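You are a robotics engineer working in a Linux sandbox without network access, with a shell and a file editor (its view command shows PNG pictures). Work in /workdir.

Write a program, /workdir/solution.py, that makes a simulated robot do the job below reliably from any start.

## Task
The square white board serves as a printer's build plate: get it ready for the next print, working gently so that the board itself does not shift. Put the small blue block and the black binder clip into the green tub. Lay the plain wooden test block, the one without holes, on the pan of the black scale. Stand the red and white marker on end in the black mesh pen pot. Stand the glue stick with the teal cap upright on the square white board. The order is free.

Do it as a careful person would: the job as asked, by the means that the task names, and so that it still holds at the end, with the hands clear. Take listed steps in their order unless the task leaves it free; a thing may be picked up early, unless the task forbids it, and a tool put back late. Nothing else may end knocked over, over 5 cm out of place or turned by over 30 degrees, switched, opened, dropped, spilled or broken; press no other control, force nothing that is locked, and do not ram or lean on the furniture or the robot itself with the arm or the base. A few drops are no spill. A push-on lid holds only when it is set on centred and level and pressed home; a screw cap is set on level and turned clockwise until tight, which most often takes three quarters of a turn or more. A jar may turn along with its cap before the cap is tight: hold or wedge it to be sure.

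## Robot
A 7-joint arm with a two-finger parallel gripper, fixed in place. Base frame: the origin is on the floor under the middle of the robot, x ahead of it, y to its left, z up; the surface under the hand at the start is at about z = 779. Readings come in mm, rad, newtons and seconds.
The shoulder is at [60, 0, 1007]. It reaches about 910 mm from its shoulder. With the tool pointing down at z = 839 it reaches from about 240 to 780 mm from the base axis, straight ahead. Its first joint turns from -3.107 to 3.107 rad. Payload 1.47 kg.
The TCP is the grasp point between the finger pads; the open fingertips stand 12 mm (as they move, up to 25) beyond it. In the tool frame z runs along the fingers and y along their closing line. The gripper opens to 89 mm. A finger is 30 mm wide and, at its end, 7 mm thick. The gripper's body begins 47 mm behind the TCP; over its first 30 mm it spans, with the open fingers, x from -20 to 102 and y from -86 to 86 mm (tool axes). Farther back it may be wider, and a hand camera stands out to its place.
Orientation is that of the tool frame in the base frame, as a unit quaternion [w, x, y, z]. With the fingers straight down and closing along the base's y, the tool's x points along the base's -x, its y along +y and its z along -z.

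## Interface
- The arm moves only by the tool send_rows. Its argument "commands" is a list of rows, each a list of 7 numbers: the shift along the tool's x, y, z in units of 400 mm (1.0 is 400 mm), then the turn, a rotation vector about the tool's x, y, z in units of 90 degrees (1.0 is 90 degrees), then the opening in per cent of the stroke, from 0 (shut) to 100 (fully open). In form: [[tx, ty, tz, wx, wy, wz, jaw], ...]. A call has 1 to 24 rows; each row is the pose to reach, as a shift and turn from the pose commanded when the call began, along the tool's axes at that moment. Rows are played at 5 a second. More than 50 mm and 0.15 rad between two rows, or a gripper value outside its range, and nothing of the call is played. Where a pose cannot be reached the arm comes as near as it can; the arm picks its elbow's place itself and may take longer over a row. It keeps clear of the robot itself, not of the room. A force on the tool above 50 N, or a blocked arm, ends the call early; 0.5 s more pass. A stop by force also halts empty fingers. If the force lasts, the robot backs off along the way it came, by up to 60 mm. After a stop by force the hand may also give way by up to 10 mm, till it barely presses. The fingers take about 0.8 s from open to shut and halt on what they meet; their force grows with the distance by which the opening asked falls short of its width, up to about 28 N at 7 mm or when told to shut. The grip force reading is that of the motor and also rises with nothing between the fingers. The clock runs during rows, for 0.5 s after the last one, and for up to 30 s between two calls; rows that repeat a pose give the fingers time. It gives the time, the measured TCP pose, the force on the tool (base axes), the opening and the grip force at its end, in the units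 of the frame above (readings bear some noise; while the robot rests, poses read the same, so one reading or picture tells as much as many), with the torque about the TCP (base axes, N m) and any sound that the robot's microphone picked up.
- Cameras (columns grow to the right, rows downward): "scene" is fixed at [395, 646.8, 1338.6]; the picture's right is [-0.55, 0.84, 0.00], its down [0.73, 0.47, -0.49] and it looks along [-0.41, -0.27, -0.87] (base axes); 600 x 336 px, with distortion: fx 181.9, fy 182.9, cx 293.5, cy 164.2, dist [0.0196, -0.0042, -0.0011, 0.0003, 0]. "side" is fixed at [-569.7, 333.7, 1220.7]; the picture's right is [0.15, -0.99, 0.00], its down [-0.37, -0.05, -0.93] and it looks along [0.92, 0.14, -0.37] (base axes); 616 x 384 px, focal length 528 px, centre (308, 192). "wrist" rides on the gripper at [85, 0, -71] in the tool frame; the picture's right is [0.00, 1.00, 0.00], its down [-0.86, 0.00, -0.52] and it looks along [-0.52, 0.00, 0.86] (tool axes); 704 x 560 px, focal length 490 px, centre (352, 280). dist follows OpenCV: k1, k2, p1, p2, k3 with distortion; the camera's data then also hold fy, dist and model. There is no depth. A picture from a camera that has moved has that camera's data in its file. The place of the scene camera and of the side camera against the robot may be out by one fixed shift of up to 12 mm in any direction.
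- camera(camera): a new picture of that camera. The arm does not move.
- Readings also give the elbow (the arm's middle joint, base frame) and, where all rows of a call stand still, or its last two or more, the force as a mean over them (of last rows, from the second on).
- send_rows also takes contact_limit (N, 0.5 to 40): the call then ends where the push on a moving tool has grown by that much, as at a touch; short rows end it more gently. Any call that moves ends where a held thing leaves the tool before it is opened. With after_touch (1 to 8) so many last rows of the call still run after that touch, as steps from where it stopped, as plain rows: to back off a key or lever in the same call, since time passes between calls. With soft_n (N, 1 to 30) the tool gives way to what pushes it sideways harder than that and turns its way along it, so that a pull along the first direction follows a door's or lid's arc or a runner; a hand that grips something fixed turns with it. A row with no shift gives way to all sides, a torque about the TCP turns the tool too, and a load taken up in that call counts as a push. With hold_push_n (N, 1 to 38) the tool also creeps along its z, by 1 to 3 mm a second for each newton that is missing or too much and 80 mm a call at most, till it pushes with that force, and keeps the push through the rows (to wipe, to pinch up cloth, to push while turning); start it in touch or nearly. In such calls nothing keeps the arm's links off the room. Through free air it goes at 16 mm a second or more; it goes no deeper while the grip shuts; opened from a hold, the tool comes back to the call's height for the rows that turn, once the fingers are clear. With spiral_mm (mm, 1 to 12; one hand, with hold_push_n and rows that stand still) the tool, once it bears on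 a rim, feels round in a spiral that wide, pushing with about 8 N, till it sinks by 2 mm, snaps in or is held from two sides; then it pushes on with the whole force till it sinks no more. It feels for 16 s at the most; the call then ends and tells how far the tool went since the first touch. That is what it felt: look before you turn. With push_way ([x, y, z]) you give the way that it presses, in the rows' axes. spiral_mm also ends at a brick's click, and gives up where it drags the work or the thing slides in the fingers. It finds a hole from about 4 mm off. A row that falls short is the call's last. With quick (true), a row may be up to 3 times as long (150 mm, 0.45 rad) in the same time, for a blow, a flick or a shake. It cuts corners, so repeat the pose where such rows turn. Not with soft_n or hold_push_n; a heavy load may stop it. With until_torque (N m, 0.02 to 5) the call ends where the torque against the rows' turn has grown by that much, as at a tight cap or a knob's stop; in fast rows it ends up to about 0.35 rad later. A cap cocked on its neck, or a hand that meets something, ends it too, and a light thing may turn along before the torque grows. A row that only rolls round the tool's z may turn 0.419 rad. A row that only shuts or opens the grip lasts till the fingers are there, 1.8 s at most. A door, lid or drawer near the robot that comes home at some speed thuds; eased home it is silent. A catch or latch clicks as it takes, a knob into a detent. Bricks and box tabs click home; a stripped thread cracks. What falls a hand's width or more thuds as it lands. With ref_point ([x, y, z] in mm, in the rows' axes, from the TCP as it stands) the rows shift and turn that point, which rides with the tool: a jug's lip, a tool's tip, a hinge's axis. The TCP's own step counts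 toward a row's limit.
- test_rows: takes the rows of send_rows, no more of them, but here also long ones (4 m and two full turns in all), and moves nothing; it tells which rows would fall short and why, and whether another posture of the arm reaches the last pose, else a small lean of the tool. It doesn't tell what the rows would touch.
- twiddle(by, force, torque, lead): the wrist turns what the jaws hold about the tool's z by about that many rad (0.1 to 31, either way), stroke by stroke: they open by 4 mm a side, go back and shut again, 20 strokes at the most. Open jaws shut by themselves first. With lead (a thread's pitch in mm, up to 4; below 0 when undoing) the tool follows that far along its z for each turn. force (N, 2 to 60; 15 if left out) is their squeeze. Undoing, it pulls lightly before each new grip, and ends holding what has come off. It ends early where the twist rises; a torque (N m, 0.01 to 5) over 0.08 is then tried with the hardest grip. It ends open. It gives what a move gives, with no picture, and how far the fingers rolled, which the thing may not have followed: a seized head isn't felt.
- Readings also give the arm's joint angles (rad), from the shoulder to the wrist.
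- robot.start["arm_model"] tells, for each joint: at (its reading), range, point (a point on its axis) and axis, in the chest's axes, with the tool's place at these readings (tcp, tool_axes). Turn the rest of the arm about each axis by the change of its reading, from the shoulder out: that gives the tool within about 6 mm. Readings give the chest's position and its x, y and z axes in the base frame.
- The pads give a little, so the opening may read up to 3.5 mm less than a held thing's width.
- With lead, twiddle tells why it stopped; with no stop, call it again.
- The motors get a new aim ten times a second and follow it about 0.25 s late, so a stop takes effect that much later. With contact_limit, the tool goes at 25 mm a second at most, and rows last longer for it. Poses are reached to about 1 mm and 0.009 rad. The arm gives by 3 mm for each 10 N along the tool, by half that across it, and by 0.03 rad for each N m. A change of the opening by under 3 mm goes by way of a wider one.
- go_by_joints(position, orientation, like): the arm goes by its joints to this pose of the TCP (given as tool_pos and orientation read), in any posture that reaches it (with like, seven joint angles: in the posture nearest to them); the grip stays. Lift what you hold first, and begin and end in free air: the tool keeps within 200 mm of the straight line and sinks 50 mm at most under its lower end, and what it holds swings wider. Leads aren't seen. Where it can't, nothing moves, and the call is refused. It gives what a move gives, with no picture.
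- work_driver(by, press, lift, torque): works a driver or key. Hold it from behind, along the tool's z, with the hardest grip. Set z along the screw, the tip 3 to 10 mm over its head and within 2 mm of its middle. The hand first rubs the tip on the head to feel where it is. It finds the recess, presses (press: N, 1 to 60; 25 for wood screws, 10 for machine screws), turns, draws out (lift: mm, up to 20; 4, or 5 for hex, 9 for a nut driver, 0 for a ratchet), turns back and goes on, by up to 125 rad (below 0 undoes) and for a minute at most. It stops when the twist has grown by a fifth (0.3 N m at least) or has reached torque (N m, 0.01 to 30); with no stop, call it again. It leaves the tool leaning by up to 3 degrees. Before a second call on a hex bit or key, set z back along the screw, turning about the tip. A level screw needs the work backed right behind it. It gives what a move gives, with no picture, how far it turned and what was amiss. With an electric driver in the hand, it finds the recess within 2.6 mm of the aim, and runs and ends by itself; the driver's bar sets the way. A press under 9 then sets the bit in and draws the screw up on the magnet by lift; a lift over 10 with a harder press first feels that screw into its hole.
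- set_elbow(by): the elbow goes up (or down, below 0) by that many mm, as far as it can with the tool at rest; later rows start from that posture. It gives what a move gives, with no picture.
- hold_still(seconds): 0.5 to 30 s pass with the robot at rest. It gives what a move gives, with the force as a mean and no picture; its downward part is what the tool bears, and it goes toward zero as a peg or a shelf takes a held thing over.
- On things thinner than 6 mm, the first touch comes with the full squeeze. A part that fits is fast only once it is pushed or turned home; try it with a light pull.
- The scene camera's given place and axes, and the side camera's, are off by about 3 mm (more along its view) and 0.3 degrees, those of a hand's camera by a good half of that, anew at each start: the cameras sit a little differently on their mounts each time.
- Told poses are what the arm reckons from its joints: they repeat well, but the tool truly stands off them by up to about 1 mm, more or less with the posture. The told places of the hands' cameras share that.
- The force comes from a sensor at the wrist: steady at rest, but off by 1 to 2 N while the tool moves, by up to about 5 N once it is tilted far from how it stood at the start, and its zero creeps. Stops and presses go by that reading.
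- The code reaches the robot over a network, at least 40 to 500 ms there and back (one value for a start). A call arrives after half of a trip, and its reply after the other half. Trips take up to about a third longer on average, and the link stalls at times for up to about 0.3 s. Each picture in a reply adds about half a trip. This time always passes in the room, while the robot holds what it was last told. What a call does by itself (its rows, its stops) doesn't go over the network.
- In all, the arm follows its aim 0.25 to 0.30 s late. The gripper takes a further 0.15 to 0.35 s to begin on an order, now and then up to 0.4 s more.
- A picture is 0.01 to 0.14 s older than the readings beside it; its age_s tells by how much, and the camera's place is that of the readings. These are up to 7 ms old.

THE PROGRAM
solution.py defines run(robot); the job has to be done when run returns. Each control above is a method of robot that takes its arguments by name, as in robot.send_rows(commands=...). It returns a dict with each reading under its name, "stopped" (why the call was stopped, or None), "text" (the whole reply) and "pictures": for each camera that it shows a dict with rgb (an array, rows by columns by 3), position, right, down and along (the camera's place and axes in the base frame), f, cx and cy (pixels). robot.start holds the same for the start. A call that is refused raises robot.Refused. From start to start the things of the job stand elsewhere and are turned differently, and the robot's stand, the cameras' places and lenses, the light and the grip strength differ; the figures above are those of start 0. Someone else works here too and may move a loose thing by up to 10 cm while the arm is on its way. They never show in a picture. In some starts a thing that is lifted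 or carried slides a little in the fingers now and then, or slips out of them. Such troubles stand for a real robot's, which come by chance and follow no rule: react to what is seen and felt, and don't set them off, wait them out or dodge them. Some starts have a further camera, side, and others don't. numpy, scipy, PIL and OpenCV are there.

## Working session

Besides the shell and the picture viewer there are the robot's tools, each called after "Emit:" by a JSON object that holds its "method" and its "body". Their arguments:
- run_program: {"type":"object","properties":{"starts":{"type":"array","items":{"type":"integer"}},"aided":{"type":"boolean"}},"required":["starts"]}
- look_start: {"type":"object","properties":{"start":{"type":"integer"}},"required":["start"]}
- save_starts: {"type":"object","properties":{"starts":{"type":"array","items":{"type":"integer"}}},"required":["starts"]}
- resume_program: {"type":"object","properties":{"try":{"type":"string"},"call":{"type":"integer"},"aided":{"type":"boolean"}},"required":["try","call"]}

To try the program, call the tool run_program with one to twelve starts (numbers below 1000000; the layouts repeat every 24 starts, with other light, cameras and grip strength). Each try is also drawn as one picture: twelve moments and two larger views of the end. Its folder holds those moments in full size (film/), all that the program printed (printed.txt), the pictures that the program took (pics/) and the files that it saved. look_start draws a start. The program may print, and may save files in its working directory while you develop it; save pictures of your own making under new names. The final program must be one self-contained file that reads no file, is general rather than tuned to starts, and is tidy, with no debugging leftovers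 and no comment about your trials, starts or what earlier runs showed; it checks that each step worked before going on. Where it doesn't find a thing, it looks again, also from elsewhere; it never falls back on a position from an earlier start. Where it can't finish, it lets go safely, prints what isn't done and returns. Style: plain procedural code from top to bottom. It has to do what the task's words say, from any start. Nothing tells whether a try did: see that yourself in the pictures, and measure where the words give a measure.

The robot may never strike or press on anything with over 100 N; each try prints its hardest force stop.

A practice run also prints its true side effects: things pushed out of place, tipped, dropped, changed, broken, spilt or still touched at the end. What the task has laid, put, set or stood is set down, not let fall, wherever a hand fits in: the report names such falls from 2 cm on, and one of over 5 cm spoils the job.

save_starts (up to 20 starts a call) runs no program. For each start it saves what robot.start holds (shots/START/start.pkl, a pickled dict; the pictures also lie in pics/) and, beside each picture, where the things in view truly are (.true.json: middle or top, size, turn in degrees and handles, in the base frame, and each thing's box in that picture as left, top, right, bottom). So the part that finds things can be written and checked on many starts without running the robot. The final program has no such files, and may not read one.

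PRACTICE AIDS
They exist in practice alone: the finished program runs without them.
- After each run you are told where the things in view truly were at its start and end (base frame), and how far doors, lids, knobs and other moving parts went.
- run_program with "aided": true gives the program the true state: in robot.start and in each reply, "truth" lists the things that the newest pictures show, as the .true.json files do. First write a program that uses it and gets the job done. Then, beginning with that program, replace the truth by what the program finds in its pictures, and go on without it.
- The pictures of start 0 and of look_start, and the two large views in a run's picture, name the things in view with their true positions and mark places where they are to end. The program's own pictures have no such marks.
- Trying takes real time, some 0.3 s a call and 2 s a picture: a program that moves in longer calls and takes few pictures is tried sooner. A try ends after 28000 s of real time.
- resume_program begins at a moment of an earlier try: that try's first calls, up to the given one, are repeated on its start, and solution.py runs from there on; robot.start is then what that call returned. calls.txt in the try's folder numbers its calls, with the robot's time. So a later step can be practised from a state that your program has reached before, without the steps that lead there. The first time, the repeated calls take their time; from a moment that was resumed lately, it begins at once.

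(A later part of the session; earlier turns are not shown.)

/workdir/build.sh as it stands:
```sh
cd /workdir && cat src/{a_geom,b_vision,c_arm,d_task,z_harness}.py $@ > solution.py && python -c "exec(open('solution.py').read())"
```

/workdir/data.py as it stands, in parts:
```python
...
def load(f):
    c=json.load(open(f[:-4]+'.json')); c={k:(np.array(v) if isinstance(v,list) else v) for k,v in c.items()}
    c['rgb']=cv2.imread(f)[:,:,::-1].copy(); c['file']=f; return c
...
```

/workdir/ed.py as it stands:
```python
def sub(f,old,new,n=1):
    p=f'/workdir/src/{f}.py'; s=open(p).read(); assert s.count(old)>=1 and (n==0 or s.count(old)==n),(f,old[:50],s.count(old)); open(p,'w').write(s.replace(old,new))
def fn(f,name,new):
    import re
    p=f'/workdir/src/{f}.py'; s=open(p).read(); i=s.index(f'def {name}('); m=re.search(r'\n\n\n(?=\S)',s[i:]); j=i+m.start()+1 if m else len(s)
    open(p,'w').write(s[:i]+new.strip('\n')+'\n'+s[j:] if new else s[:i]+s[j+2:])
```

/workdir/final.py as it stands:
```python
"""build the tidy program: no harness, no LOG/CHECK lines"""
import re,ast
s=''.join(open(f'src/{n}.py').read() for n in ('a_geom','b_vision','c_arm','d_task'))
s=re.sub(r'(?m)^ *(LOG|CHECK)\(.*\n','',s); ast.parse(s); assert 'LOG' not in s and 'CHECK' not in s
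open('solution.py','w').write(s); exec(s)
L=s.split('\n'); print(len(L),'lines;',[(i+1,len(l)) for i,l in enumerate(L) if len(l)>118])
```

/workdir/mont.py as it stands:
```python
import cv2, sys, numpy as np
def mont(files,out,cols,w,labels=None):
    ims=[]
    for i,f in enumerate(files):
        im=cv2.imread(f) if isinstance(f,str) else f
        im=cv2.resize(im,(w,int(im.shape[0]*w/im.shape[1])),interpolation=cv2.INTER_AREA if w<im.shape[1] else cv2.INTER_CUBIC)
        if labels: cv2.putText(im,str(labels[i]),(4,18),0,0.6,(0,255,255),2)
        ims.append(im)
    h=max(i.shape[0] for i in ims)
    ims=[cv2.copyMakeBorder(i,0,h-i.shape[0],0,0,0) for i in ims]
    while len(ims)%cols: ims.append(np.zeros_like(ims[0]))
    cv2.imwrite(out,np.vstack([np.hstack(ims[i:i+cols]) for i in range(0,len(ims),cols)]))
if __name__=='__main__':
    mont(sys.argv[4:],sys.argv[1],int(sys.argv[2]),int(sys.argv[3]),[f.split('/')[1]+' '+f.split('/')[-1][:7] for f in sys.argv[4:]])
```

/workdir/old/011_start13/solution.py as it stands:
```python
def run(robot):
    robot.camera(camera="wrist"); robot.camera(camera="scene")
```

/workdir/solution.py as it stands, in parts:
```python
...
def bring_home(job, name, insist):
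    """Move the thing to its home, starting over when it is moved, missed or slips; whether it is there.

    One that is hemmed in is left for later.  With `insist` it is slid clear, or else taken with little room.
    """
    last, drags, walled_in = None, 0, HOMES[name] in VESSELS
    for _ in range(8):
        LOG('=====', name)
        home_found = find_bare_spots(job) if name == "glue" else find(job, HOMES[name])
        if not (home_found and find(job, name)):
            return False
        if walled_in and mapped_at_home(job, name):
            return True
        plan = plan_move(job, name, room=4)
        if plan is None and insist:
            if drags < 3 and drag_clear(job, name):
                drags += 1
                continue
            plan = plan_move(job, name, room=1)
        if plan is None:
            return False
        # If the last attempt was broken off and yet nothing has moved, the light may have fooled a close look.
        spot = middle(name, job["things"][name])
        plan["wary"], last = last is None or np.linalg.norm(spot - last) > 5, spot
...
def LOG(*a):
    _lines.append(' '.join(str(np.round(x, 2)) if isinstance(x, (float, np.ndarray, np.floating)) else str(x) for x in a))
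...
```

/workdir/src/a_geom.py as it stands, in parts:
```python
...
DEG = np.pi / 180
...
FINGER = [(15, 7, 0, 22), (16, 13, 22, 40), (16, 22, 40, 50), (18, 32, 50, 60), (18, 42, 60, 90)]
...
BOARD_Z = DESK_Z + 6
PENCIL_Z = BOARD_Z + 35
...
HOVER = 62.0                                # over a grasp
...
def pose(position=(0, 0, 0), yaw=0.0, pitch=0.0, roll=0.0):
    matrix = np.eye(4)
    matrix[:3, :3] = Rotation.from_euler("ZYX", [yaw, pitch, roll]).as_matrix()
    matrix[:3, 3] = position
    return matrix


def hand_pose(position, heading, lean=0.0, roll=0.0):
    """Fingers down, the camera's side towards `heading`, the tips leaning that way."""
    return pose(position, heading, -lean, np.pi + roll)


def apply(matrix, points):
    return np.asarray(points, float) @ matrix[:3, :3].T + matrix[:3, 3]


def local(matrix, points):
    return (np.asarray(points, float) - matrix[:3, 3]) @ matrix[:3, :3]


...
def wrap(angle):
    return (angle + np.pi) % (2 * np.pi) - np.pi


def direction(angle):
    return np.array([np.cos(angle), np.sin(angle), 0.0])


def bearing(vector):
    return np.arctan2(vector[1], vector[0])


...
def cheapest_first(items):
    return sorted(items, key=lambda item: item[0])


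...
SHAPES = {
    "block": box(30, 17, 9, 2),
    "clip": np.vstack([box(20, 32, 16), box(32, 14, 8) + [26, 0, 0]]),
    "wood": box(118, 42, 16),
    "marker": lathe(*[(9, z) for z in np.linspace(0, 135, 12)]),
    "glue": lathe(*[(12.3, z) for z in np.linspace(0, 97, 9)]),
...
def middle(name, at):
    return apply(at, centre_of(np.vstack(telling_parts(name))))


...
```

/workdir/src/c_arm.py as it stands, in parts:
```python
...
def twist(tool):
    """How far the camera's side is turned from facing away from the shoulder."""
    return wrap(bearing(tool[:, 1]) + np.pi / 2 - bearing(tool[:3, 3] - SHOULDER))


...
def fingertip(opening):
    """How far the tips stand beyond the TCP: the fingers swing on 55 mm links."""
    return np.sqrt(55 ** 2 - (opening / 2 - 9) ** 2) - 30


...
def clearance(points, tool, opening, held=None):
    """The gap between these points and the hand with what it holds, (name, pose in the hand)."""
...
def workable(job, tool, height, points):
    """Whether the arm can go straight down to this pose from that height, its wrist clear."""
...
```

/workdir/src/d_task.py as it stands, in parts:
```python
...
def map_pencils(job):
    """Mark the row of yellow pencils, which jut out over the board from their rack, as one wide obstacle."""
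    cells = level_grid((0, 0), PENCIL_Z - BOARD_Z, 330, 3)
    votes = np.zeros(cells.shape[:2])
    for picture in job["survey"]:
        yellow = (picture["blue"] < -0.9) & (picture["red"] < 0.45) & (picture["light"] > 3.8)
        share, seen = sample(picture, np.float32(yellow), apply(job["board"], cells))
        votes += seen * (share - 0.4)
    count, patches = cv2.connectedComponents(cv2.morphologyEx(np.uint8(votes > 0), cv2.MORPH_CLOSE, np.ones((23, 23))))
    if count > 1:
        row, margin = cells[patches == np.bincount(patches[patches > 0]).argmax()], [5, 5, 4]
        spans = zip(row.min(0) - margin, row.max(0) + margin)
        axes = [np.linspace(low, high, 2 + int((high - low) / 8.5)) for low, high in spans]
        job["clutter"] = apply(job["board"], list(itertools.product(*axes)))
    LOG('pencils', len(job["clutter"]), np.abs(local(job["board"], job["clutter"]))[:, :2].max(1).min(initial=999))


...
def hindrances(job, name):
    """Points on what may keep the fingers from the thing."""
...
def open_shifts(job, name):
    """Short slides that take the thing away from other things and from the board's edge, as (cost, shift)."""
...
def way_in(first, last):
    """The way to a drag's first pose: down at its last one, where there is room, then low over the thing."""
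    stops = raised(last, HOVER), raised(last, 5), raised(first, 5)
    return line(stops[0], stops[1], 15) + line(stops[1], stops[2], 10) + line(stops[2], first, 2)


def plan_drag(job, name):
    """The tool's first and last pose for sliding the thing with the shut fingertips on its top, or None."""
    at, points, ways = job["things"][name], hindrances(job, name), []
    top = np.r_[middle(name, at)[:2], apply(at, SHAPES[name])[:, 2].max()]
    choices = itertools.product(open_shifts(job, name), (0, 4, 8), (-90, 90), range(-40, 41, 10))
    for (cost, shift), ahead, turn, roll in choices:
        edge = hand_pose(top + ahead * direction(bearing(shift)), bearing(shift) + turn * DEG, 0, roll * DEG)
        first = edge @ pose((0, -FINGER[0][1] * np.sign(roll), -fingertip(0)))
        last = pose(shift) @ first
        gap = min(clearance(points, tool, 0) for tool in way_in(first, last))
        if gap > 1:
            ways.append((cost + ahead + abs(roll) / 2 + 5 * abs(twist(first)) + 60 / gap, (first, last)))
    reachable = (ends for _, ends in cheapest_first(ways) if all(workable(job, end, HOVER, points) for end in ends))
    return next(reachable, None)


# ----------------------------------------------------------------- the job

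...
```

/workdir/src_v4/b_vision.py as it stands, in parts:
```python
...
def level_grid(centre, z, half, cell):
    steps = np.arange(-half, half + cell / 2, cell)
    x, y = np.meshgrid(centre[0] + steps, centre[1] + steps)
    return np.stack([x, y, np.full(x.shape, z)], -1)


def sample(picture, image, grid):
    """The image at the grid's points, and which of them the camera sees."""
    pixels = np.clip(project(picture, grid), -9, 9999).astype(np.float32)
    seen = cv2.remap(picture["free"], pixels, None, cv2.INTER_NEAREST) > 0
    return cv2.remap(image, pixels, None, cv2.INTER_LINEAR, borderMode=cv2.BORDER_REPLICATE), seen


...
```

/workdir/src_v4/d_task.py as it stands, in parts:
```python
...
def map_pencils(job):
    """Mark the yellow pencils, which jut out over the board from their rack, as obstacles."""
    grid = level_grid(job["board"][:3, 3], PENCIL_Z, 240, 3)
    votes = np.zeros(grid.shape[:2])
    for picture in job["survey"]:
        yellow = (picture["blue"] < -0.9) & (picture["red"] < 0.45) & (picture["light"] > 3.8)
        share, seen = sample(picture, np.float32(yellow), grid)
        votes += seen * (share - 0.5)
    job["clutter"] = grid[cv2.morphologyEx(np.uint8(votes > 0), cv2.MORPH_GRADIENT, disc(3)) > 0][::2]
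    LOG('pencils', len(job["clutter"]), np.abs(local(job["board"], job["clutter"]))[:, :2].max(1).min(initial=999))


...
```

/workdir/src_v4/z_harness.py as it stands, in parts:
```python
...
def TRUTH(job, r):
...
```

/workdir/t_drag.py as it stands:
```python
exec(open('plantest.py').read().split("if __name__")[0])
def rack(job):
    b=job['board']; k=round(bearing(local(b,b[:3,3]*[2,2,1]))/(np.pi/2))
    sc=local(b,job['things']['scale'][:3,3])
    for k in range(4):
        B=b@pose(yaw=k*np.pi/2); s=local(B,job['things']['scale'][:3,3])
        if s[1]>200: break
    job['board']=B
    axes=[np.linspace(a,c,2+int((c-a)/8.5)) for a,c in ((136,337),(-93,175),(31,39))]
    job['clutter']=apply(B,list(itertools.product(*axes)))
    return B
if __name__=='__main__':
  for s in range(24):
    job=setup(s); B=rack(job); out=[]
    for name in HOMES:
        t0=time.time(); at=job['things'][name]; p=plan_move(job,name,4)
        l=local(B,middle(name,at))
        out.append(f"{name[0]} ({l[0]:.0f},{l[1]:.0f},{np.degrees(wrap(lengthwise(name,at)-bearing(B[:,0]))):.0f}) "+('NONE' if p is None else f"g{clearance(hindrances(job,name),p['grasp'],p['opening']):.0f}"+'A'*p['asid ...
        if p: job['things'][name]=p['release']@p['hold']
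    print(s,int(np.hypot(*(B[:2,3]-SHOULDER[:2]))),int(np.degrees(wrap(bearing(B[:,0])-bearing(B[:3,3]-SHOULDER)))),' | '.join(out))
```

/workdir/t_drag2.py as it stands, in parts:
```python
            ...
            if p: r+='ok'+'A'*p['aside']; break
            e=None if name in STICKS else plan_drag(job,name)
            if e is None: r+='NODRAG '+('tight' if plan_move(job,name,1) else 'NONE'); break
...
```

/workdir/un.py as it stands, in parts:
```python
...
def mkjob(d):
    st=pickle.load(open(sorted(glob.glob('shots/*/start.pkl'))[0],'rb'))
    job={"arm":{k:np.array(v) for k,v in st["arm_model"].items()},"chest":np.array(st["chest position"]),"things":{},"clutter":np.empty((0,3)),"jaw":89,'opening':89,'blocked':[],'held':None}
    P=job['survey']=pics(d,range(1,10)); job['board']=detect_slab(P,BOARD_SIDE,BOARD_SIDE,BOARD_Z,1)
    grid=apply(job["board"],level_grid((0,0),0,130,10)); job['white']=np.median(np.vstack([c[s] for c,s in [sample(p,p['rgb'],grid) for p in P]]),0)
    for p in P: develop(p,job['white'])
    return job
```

Emit:
{"method": "resume_program", "body": {"try": "runs/029_start234", "call": 80, "aided": true}}

```text
start 234: the program ran to its end; ended at 577 s after 380 calls; force stops 0; side effects: none; picture: runs/034_start234/film.png
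truly, at the start (base frame, mm): small block eraser middle [470.0, 290.0, 789.0], turned -90.0 degrees; small parts tub middle [422.0, 466.0, 787.0], turned 31.0 degrees; binder clip middle [628.0, 88.0, 793.0], turned -176.0 degrees; wooden stop block middle [630.0, 260.0, 793.0], turned -90.0 degrees; kitchen scale pan top [648.0, 490.0, 778.0], turned -90.0 degrees; marker pen middle [468.0, 84.0, 794.0], turned -165.0 degrees; pen pot top [471.0, -31.0, 783.0], turned -103.0 degrees; glue stick middle [627.0, -9.0, 827.0], turned 111.0 degrees; square work board middle [562.0, 199.0, 782.0], turned -89.0 degrees; pen pot middle [471.0, -31.0, 828.0], turned -103.0 degrees; steel ruler middle [353.0, 229.0, 780.0], turned -90.0 degrees; thick cable connector middle [534.0, -174.0, 788.0], turned 27.0 degrees; sticky note middle [550.0, 198.0, 785.0], turned -84.0 degrees; thick black cable middle [334.0, -181.0, 753.0]
truly, at the end (base frame, mm): small block eraser middle [411.0, 446.0, 768.0], turned -58.0 degrees; small parts tub middle [421.0, 466.0, 787.0], turned 31.0 degrees; binder clip middle [683.0, 158.0, 793.0], turned 152.0 degrees; wooden stop block middle [648.0, 488.0, 786.0], turned -106.0 degrees; kitchen scale pan top [648.0, 490.0, 778.0], turned -90.0 degrees; marker pen middle [465.0, -37.0, 850.0], turned 56.0 degrees; pen pot top [471.0, -31.0, 783.0], turned -103.0 degrees; glue stick middle [546.0, 254.0, 833.0], turned 140.0 degrees; square work board middle [562.0, 199.0, 782.0], turned -89.0 degrees; sticky note middle [550.0, 198.0, 785.0], turned -84.0 degrees; pen pot middle [471.0, -31.0, 828.0], turned -103.0 degrees; unsharpened pencil middle [797.0, 129.0, 820.0], turned -171.0 degrees; unsharpened pencil middle [798.0,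 195.0, 820.0], turned -171.0 degrees; unsharpened pencil middle [800.0, 163.0, 820.0], turned -171.0 degrees; unsharpened pencil middle [797.0, 226.0, 820.0], turned -171.0 degrees; unsharpened pencil middle [792.0, 257.0, 820.0], turned -171.0 degrees
truly, parts that move: kitchen scale tare button slides from 0 (shut) to 2 (open) mm: -0 at the start, -0 to -0 on the way, -0 at the end; clamp lever turns from -3 (shut) to 75 (open) degrees: -3 at the start, -3 to -3 on the way, -3 at the end
Not done: the binder clip is not in the green tub
```

```bash
cd /workdir && python judge.py runs/034 600; grep -n "DRAG\|pencils\|found clip\|true clip" runs/034_start234/log.txt | cut -c1-190; cat > t_r2.py <<'EOF'
exec(open('un.py').read())
import os,re
for d in ['034_start234','030_start234','030_start233','030_start226']+[os.path.basename(x) for x in glob.glob('runs/028_*')]:
    fs=sorted(glob.glob(f'runs/{d}/pics/*_wrist.png'))
    job=mkjob(d); trim=np.array(re.search(r'trim \[(.*?)\]',open(f'runs/{d}/log.txt').read())[1].split(),float)
    for p in job['survey']: p['position']=p['position']+p['tool'][:3,:3]@trim
    C=json.load(open(f'runs/{d}/calls.json')); t={'things':{}}; TRUTH(t,{'truth':list(C[0]['truth'].values())}); out=[]
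    for cell in (3,1.5):
      cells=level_grid((0,0),PENCIL_Z-BOARD_Z,240,cell); grid=apply(job['board'],cells)
      for th in (.4,.5):
        votes=np.zeros(grid.shape[:2])
        for picture in job['survey']:
            yellow=(picture["blue"] < -0.9) & (picture["red"] < 0.45) & (picture["light"] > 3.8)
            share,seen=sample(picture,np.float32(yellow),grid); votes+=seen*(share-th)
        out.append(np.abs(local(t['board'],grid[votes>0]))[:,:2].max(1).min().round(1).item())
    print(d,out,local(t['board'],job['board'][:3,3]).round(1),np.degrees(wrap(4*(bearing(job['board'][:,0])-bearing(t['board'][:,0])))/4).round(1))
EOF
python t_r2.py; python - <<'EOF'
import json,glob
for f in glob.glob('/workdir/shots/18/**/*.true.json',recursive=True):
    for t in json.load(open(f)):
        if 'penc' in t['name'] or 'board' in t['name']: print({k:v for k,v in t.items() if k!='box'})
EOF
```

```text
034_start234 FAIL ['clip'] 576.8 113 pics ['trim [-1.52 -0.96 -0.91] 0.73 0.05'] err 1.0 
    NO PLAN clip False 4 | NO PLAN clip True 4 | NO PLAN clip False 4 | NO PLAN clip True 4 | NO PLAN drag clip | NO PLAN clip False 1 | NO PLAN clip True 1 | NO PLAN clip False 4 | NO PLAN clip True 4 | NO PLAN clip False 4 | NO PLAN clip True 4 | NO PLAN drag clip | NO PLAN clip False 1 | NO PLAN clip True 1
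17:      true clip [683, 158, 793, 152, 0]
39:pencils 1650 133.0
41:found clip [690. 171. 793.] err [-0.5, 0.0, 0.0] -2 hint
70:found clip [689. 172. 793.] err [-1.8, 0.9, 0.0] -2 1.03 1
224:found clip [690. 173. 793.] err [-1.0, 1.2, 0.0] -2 1.17 1
321:found clip [690. 173. 793.] err [-0.7, 1.5, 0.0] -2 1.04 1
334:found clip [690. 169. 793.] err [-1.0, -2.3, 0.0] -2 0.98 1
034_start234 [137.7, 140.7, 137.7, 137.8] [1.1 5.  0. ] -1.0
030_start234 [140.7, 141.5, 139.2, 140.7] [1. 2. 0.] -1.0
030_start233 [140.0, 140.0, 140.0, 140.0] [ 1.3 -4.3  0. ] -0.4
030_start226 [138.7, 141.7, 137.3, 140.2] [-4.1 -2.9  0. ] -1.0
028_start223 [141.5, 141.5, 139.9, 139.9] [-1.5 -2.8  0. ] -0.4
028_start218 [141.7, 141.7, 140.2, 140.2] [-1.  0.  0.] -1.0
028_start213 [142.7, 142.7, 141.2, 141.2] [-1.4  1.4  0. ] -0.4
028_start219 [141.8, 141.8, 140.3, 140.3] [-3.5  3.6  0. ] -0.4
028_start215 [142.0, 142.0, 139.0, 140.5] [-3.5  0.8  0. ] -0.4Traceback (most recent call last):
  File "<stdin>", line 4, in <module>
TypeError: string indices must be integers, not 'str'
```

```bash
cd /workdir && python - <<'EOF'
from ed import *
sub('d_task','(share - 0.4)','(share - 0.5)')
fn('d_task','plan_drag','''
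def plan_drag(job, name):
    """The tool's first and last pose for sliding the thing with the shut fingertips on its top, or None."""
    at, points, ways = job["things"][name], hindrances(job, name), []
    top, thick = np.r_[middle(name, at)[:2], apply(at, SHAPES[name])[:, 2].max()], FINGER[0][1]
    choices = itertools.product(open_shifts(job, name), (0, 7), (0, -6, 6), (-1, 1), range(-30, 41, 10))
    for (cost, shift), ahead, across, side, tilt in choices:
        heading = bearing(shift)
        edge = hand_pose(top + ahead * direction(heading), heading + side * np.pi / 2, roll=side * tilt * DEG)
        first = edge @ pose((across, side * (-thick if tilt > 0 else thick), -fingertip(0)))
        last = pose(shift) @ first
        gap = min(clearance(points, tool, 0) for tool in way_in(first, last))
        if gap > 1:
            ways.append((cost + ahead + abs(across) + abs(tilt) / 2 + 5 * abs(twist(first)) + 60 / gap, (first, last)))
    reachable = (ends for _, ends in cheapest_first(ways) if all(workable(job, end, HOVER, points) for end in ends))
    return next(reachable, None)
''')
EOF
bash build.sh
export OMP_NUM_THREADS=1; python t_drag2.py 0 > v/o0.txt & python t_drag2.py 1 > v/o1.txt; wait; cat v/o0.txt v/o1.txt | tr '|' '\n' | grep "NO\|g[123] "
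```

```text
2 c 145/173 NODRAG tight 3s 
4 c 140/-156 NODRAG tight 4s 
 c 148/89 NODRAG NONE 6s 
 c 140/-150 NODRAG tight 4s 
14 c 147/-102 D168[0, 30]g2 ok 4s 
 c 147/114 D-156[0, -20]g2 ok 3s 
22 c 147/161 NODRAG NONE 5s 
1 c 147/-141 NODRAG NONE 5s 
 c 147/165 NODRAG NONE 5s 
 c 140/-151 NODRAG tight 4s 
11 c 145/77 D167[0, 20]g3 ok 5s 
 c 144/-177 NODRAG tight 3s 
```

Emit:
{"method": "resume_program", "body": {"try": "runs/029_start234", "call": 80, "aided": true}}

```text
start 234: the program ran to its end; ended at 630 s after 385 calls; force stops 0; side effects: none; picture: runs/035_start234/film.png
truly, at the start (base frame, mm): small block eraser middle [470.0, 290.0, 789.0], turned -90.0 degrees; small parts tub middle [422.0, 466.0, 787.0], turned 31.0 degrees; binder clip middle [628.0, 88.0, 793.0], turned -176.0 degrees; wooden stop block middle [630.0, 260.0, 793.0], turned -90.0 degrees; kitchen scale pan top [648.0, 490.0, 778.0], turned -90.0 degrees; marker pen middle [468.0, 84.0, 794.0], turned -165.0 degrees; pen pot top [471.0, -31.0, 783.0], turned -103.0 degrees; glue stick middle [627.0, -9.0, 827.0], turned 111.0 degrees; square work board middle [562.0, 199.0, 782.0], turned -89.0 degrees; pen pot middle [471.0, -31.0, 828.0], turned -103.0 degrees; steel ruler middle [353.0, 229.0, 780.0], turned -90.0 degrees; thick cable connector middle [534.0, -174.0, 788.0], turned 27.0 degrees; sticky note middle [550.0, 198.0, 785.0], turned -84.0 degrees; thick black cable middle [334.0, -181.0, 753.0]
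truly, at the end (base frame, mm): small block eraser middle [411.0, 446.0, 768.0], turned -59.0 degrees; small parts tub middle [421.0, 466.0, 787.0], turned 31.0 degrees; binder clip middle [427.0, 467.0, 772.0], turned -147.0 degrees; wooden stop block middle [649.0, 489.0, 786.0], turned -105.0 degrees; kitchen scale pan top [648.0, 490.0, 778.0], turned -90.0 degrees; marker pen middle [465.0, -36.0, 850.0], turned 57.0 degrees; pen pot top [471.0, -31.0, 783.0], turned -103.0 degrees; glue stick middle [590.0, 148.0, 833.0], turned 125.0 degrees; square work board middle [562.0, 199.0, 782.0], turned -89.0 degrees; pen pot middle [471.0, -31.0, 828.0], turned -103.0 degrees; sticky note middle [550.0, 198.0, 785.0], turned -84.0 degrees; unsharpened pencil middle [797.0, 129.0, 820.0], turned -171.0 degrees; unsharpened pencil middle [800.0, 163.0, 820.0], turned -171.0 degrees; unsharpened pencil middle [798.0, 195.0, 820.0], turned -171.0 degrees; unsharpened pencil middle [797.0, 226.0, 820.0], turned -171.0 degrees; thick cable connector middle [534.0, -174.0, 788.0], turned 27.0 degrees
truly, parts that move: kitchen scale tare button slides from 0 (shut) to 2 (open) mm: -0 at the start, -0 to -0 on the way, -0 at the end; clamp lever turns from -3 (shut) to 75 (open) degrees: -3 at the start, -3 to -3 on the way, -3 at the end
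```

```bash
cd /workdir && python judge.py runs/035 600; grep -A11 "DRAG" runs/035_start234/log.txt | sed 's/ q\[[^]]*\]//' | cut -c1-150 | head -45
```

```text
035_start234 ok 630.2 101 pics ['trim [-1.39 -0.66 -0.83] 0.73 0.05'] err 0.7 
    NO PLAN clip False 4 | NO PLAN clip True 4 | NO PLAN clip False 4 | NO PLAN clip True 4 | NO PLAN clip False 4 | NO PLAN clip True 4 | NO PLAN clip False 4 | NO PLAN clip True 4
DRAG clip [-30.31  17.5    0.  ] [0. 0.]
  #209 send_rows 2 t409.9 [688.2, 82.5, 995.2] o0.0 F[-0.1, 0.0, 0.3]  
  #211 send_rows 12 t413.1 [644.3, 187.3, 886.2] o0.0 F[-0.2, 0.2, 0.1]  
  #212 send_rows 15 t418.7 [674.9, 169.8, 824.9] o0.0 F[0.0, 0.3, 0.1] stopped in row 15: the force on the tool changed by as much as was asked; the c
  #213 send_rows 11 t421.5 [643.9, 187.5, 823.7] o0.0 F[-0.1, 0.2, 0.0]  
      true clip [673, 162, 793, 137, 0]
  #214 send_rows 1 t422.3 [644.4, 187.2, 827.4] o0.0 F[0.2, 0.2, -0.2]  
  #215 send_rows 1 t423.9 [644.5, 187.4, 830.3] o0.0 F[-0.1, -0.1, 0.0]  
  #216 send_rows 3 t425.0 [644.5, 187.5, 887.1] o0.0 F[0.2, 0.3, -0.2]  
===== clip
  #218 send_rows 14 t428.5 [399.2, 436.7, 983.5] o88.8 F[0.2, 0.2, 0.2]  
  #219 camera pic58
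--
DRAG clip [-24.75  24.75   0.  ] [0. 0.]
  #229 send_rows 2 t442.2 [686.4, 77.1, 993.8] o0.0 F[-0.1, 0.1, 0.3]  
  #231 send_rows 10 t445.6 [650.5, 208.3, 889.2] o0.0 F[0.0, 0.2, -0.1]  
  #232 send_rows 15 t451.1 [674.4, 182.0, 826.4] o0.0 F[0.1, -0.1, 0.3] stopped in row 13: the force on the tool changed by as much as was asked; the 
  #233 send_rows 11 t453.8 [648.9, 207.7, 824.5] o0.0 F[-0.1, 0.3, 0.1]  
      true clip [667, 165, 793, 137, 0]
  #234 send_rows 1 t454.6 [649.1, 207.5, 829.2] o0.0 F[-0.1, 0.5, -0.1]  
  #235 send_rows 1 t455.4 [649.7, 206.7, 830.2] o0.0 F[0.0, 0.4, 0.1]  
  #236 send_rows 3 t456.8 [649.6, 207.9, 887.7] o0.0 F[0.0, 0.3, 0.1]  
===== clip
  #238 send_rows 14 t460.2 [397.4, 436.0, 982.6] o88.8 F[0.1, 0.2, 0.3]  
  #239 camera pic62
--
DRAG clip [-24.75  24.75   0.  ] [0. 0.]
  #249 send_rows 2 t473.3 [681.9, 82.0, 994.9] o0.0 F[-0.1, 0.3, 0.2]  
  #251 send_rows 10 t476.0 [648.5, 204.8, 887.9] o0.0 F[0.0, 0.2, 0.0]  
  #252 send_rows 15 t481.4 [672.8, 180.4, 826.3] o0.0 F[-0.2, 0.2, 0.7] stopped in row 13: the force on the tool changed by as much as was asked; the 
  #253 send_rows 11 t484.2 [647.1, 204.9, 824.6] o0.0 F[0.0, 0.3, 0.1]  
      true clip [658, 171, 793, 132, 0]
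  #254 send_rows 1 t484.9 [647.3, 204.6, 829.0] o0.0 F[-0.1, 0.3, 0.2]  
  #255 send_rows 1 t485.7 [648.6, 204.9, 830.1] o0.0 F[0.0, 0.3, 0.2]  
  #256 send_rows 3 t486.9 [647.2, 204.6, 886.9] o0.0 F[0.1, 0.3, -0.1]  
===== clip
  #258 send_rows 14 t490.4 [399.9, 437.7, 982.8] o88.8 F[0.0, 0.3, 0.2]  
  #259 camera pic66
```

```bash
cd /workdir && python - <<'EOF'
from ed import *
sub('d_task','drags < 3','drags < 5')
sub('d_task','''    for _ in range(8):
        LOG('=====', name)''','''    for _ in range(10):
        LOG('=====', name)''')
EOF
python final.py && python unused.py; wc -l solution.py
```

```text
1458 lines; [(964, 119), (1248, 119)]
1457 solution.py
```

```bash
cd /workdir && python - <<'EOF'
from ed import *
sub('d_task','''    count, patches = cv2.connectedComponents(cv2.morphologyEx(np.uint8(votes > 0), cv2.MORPH_CLOSE, np.ones((23, 23))))
''','''    joined = cv2.morphologyEx(np.uint8(votes > 0), cv2.MORPH_CLOSE, np.ones((23, 23)))
    count, patches = cv2.connectedComponents(joined)
''')
sub('d_task','''            ways.append((cost + ahead + abs(across) + abs(tilt) / 2 + 5 * abs(twist(first)) + 60 / gap, (first, last)))
''','''            cost += ahead + abs(across) + abs(tilt) / 2 + 5 * abs(twist(first)) + 60 / gap
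            ways.append((cost, (first, last)))
''')
EOF
python final.py && python unused.py; rm -rf src_v5; cp -r src src_v5
```

```text
1460 lines; []
```

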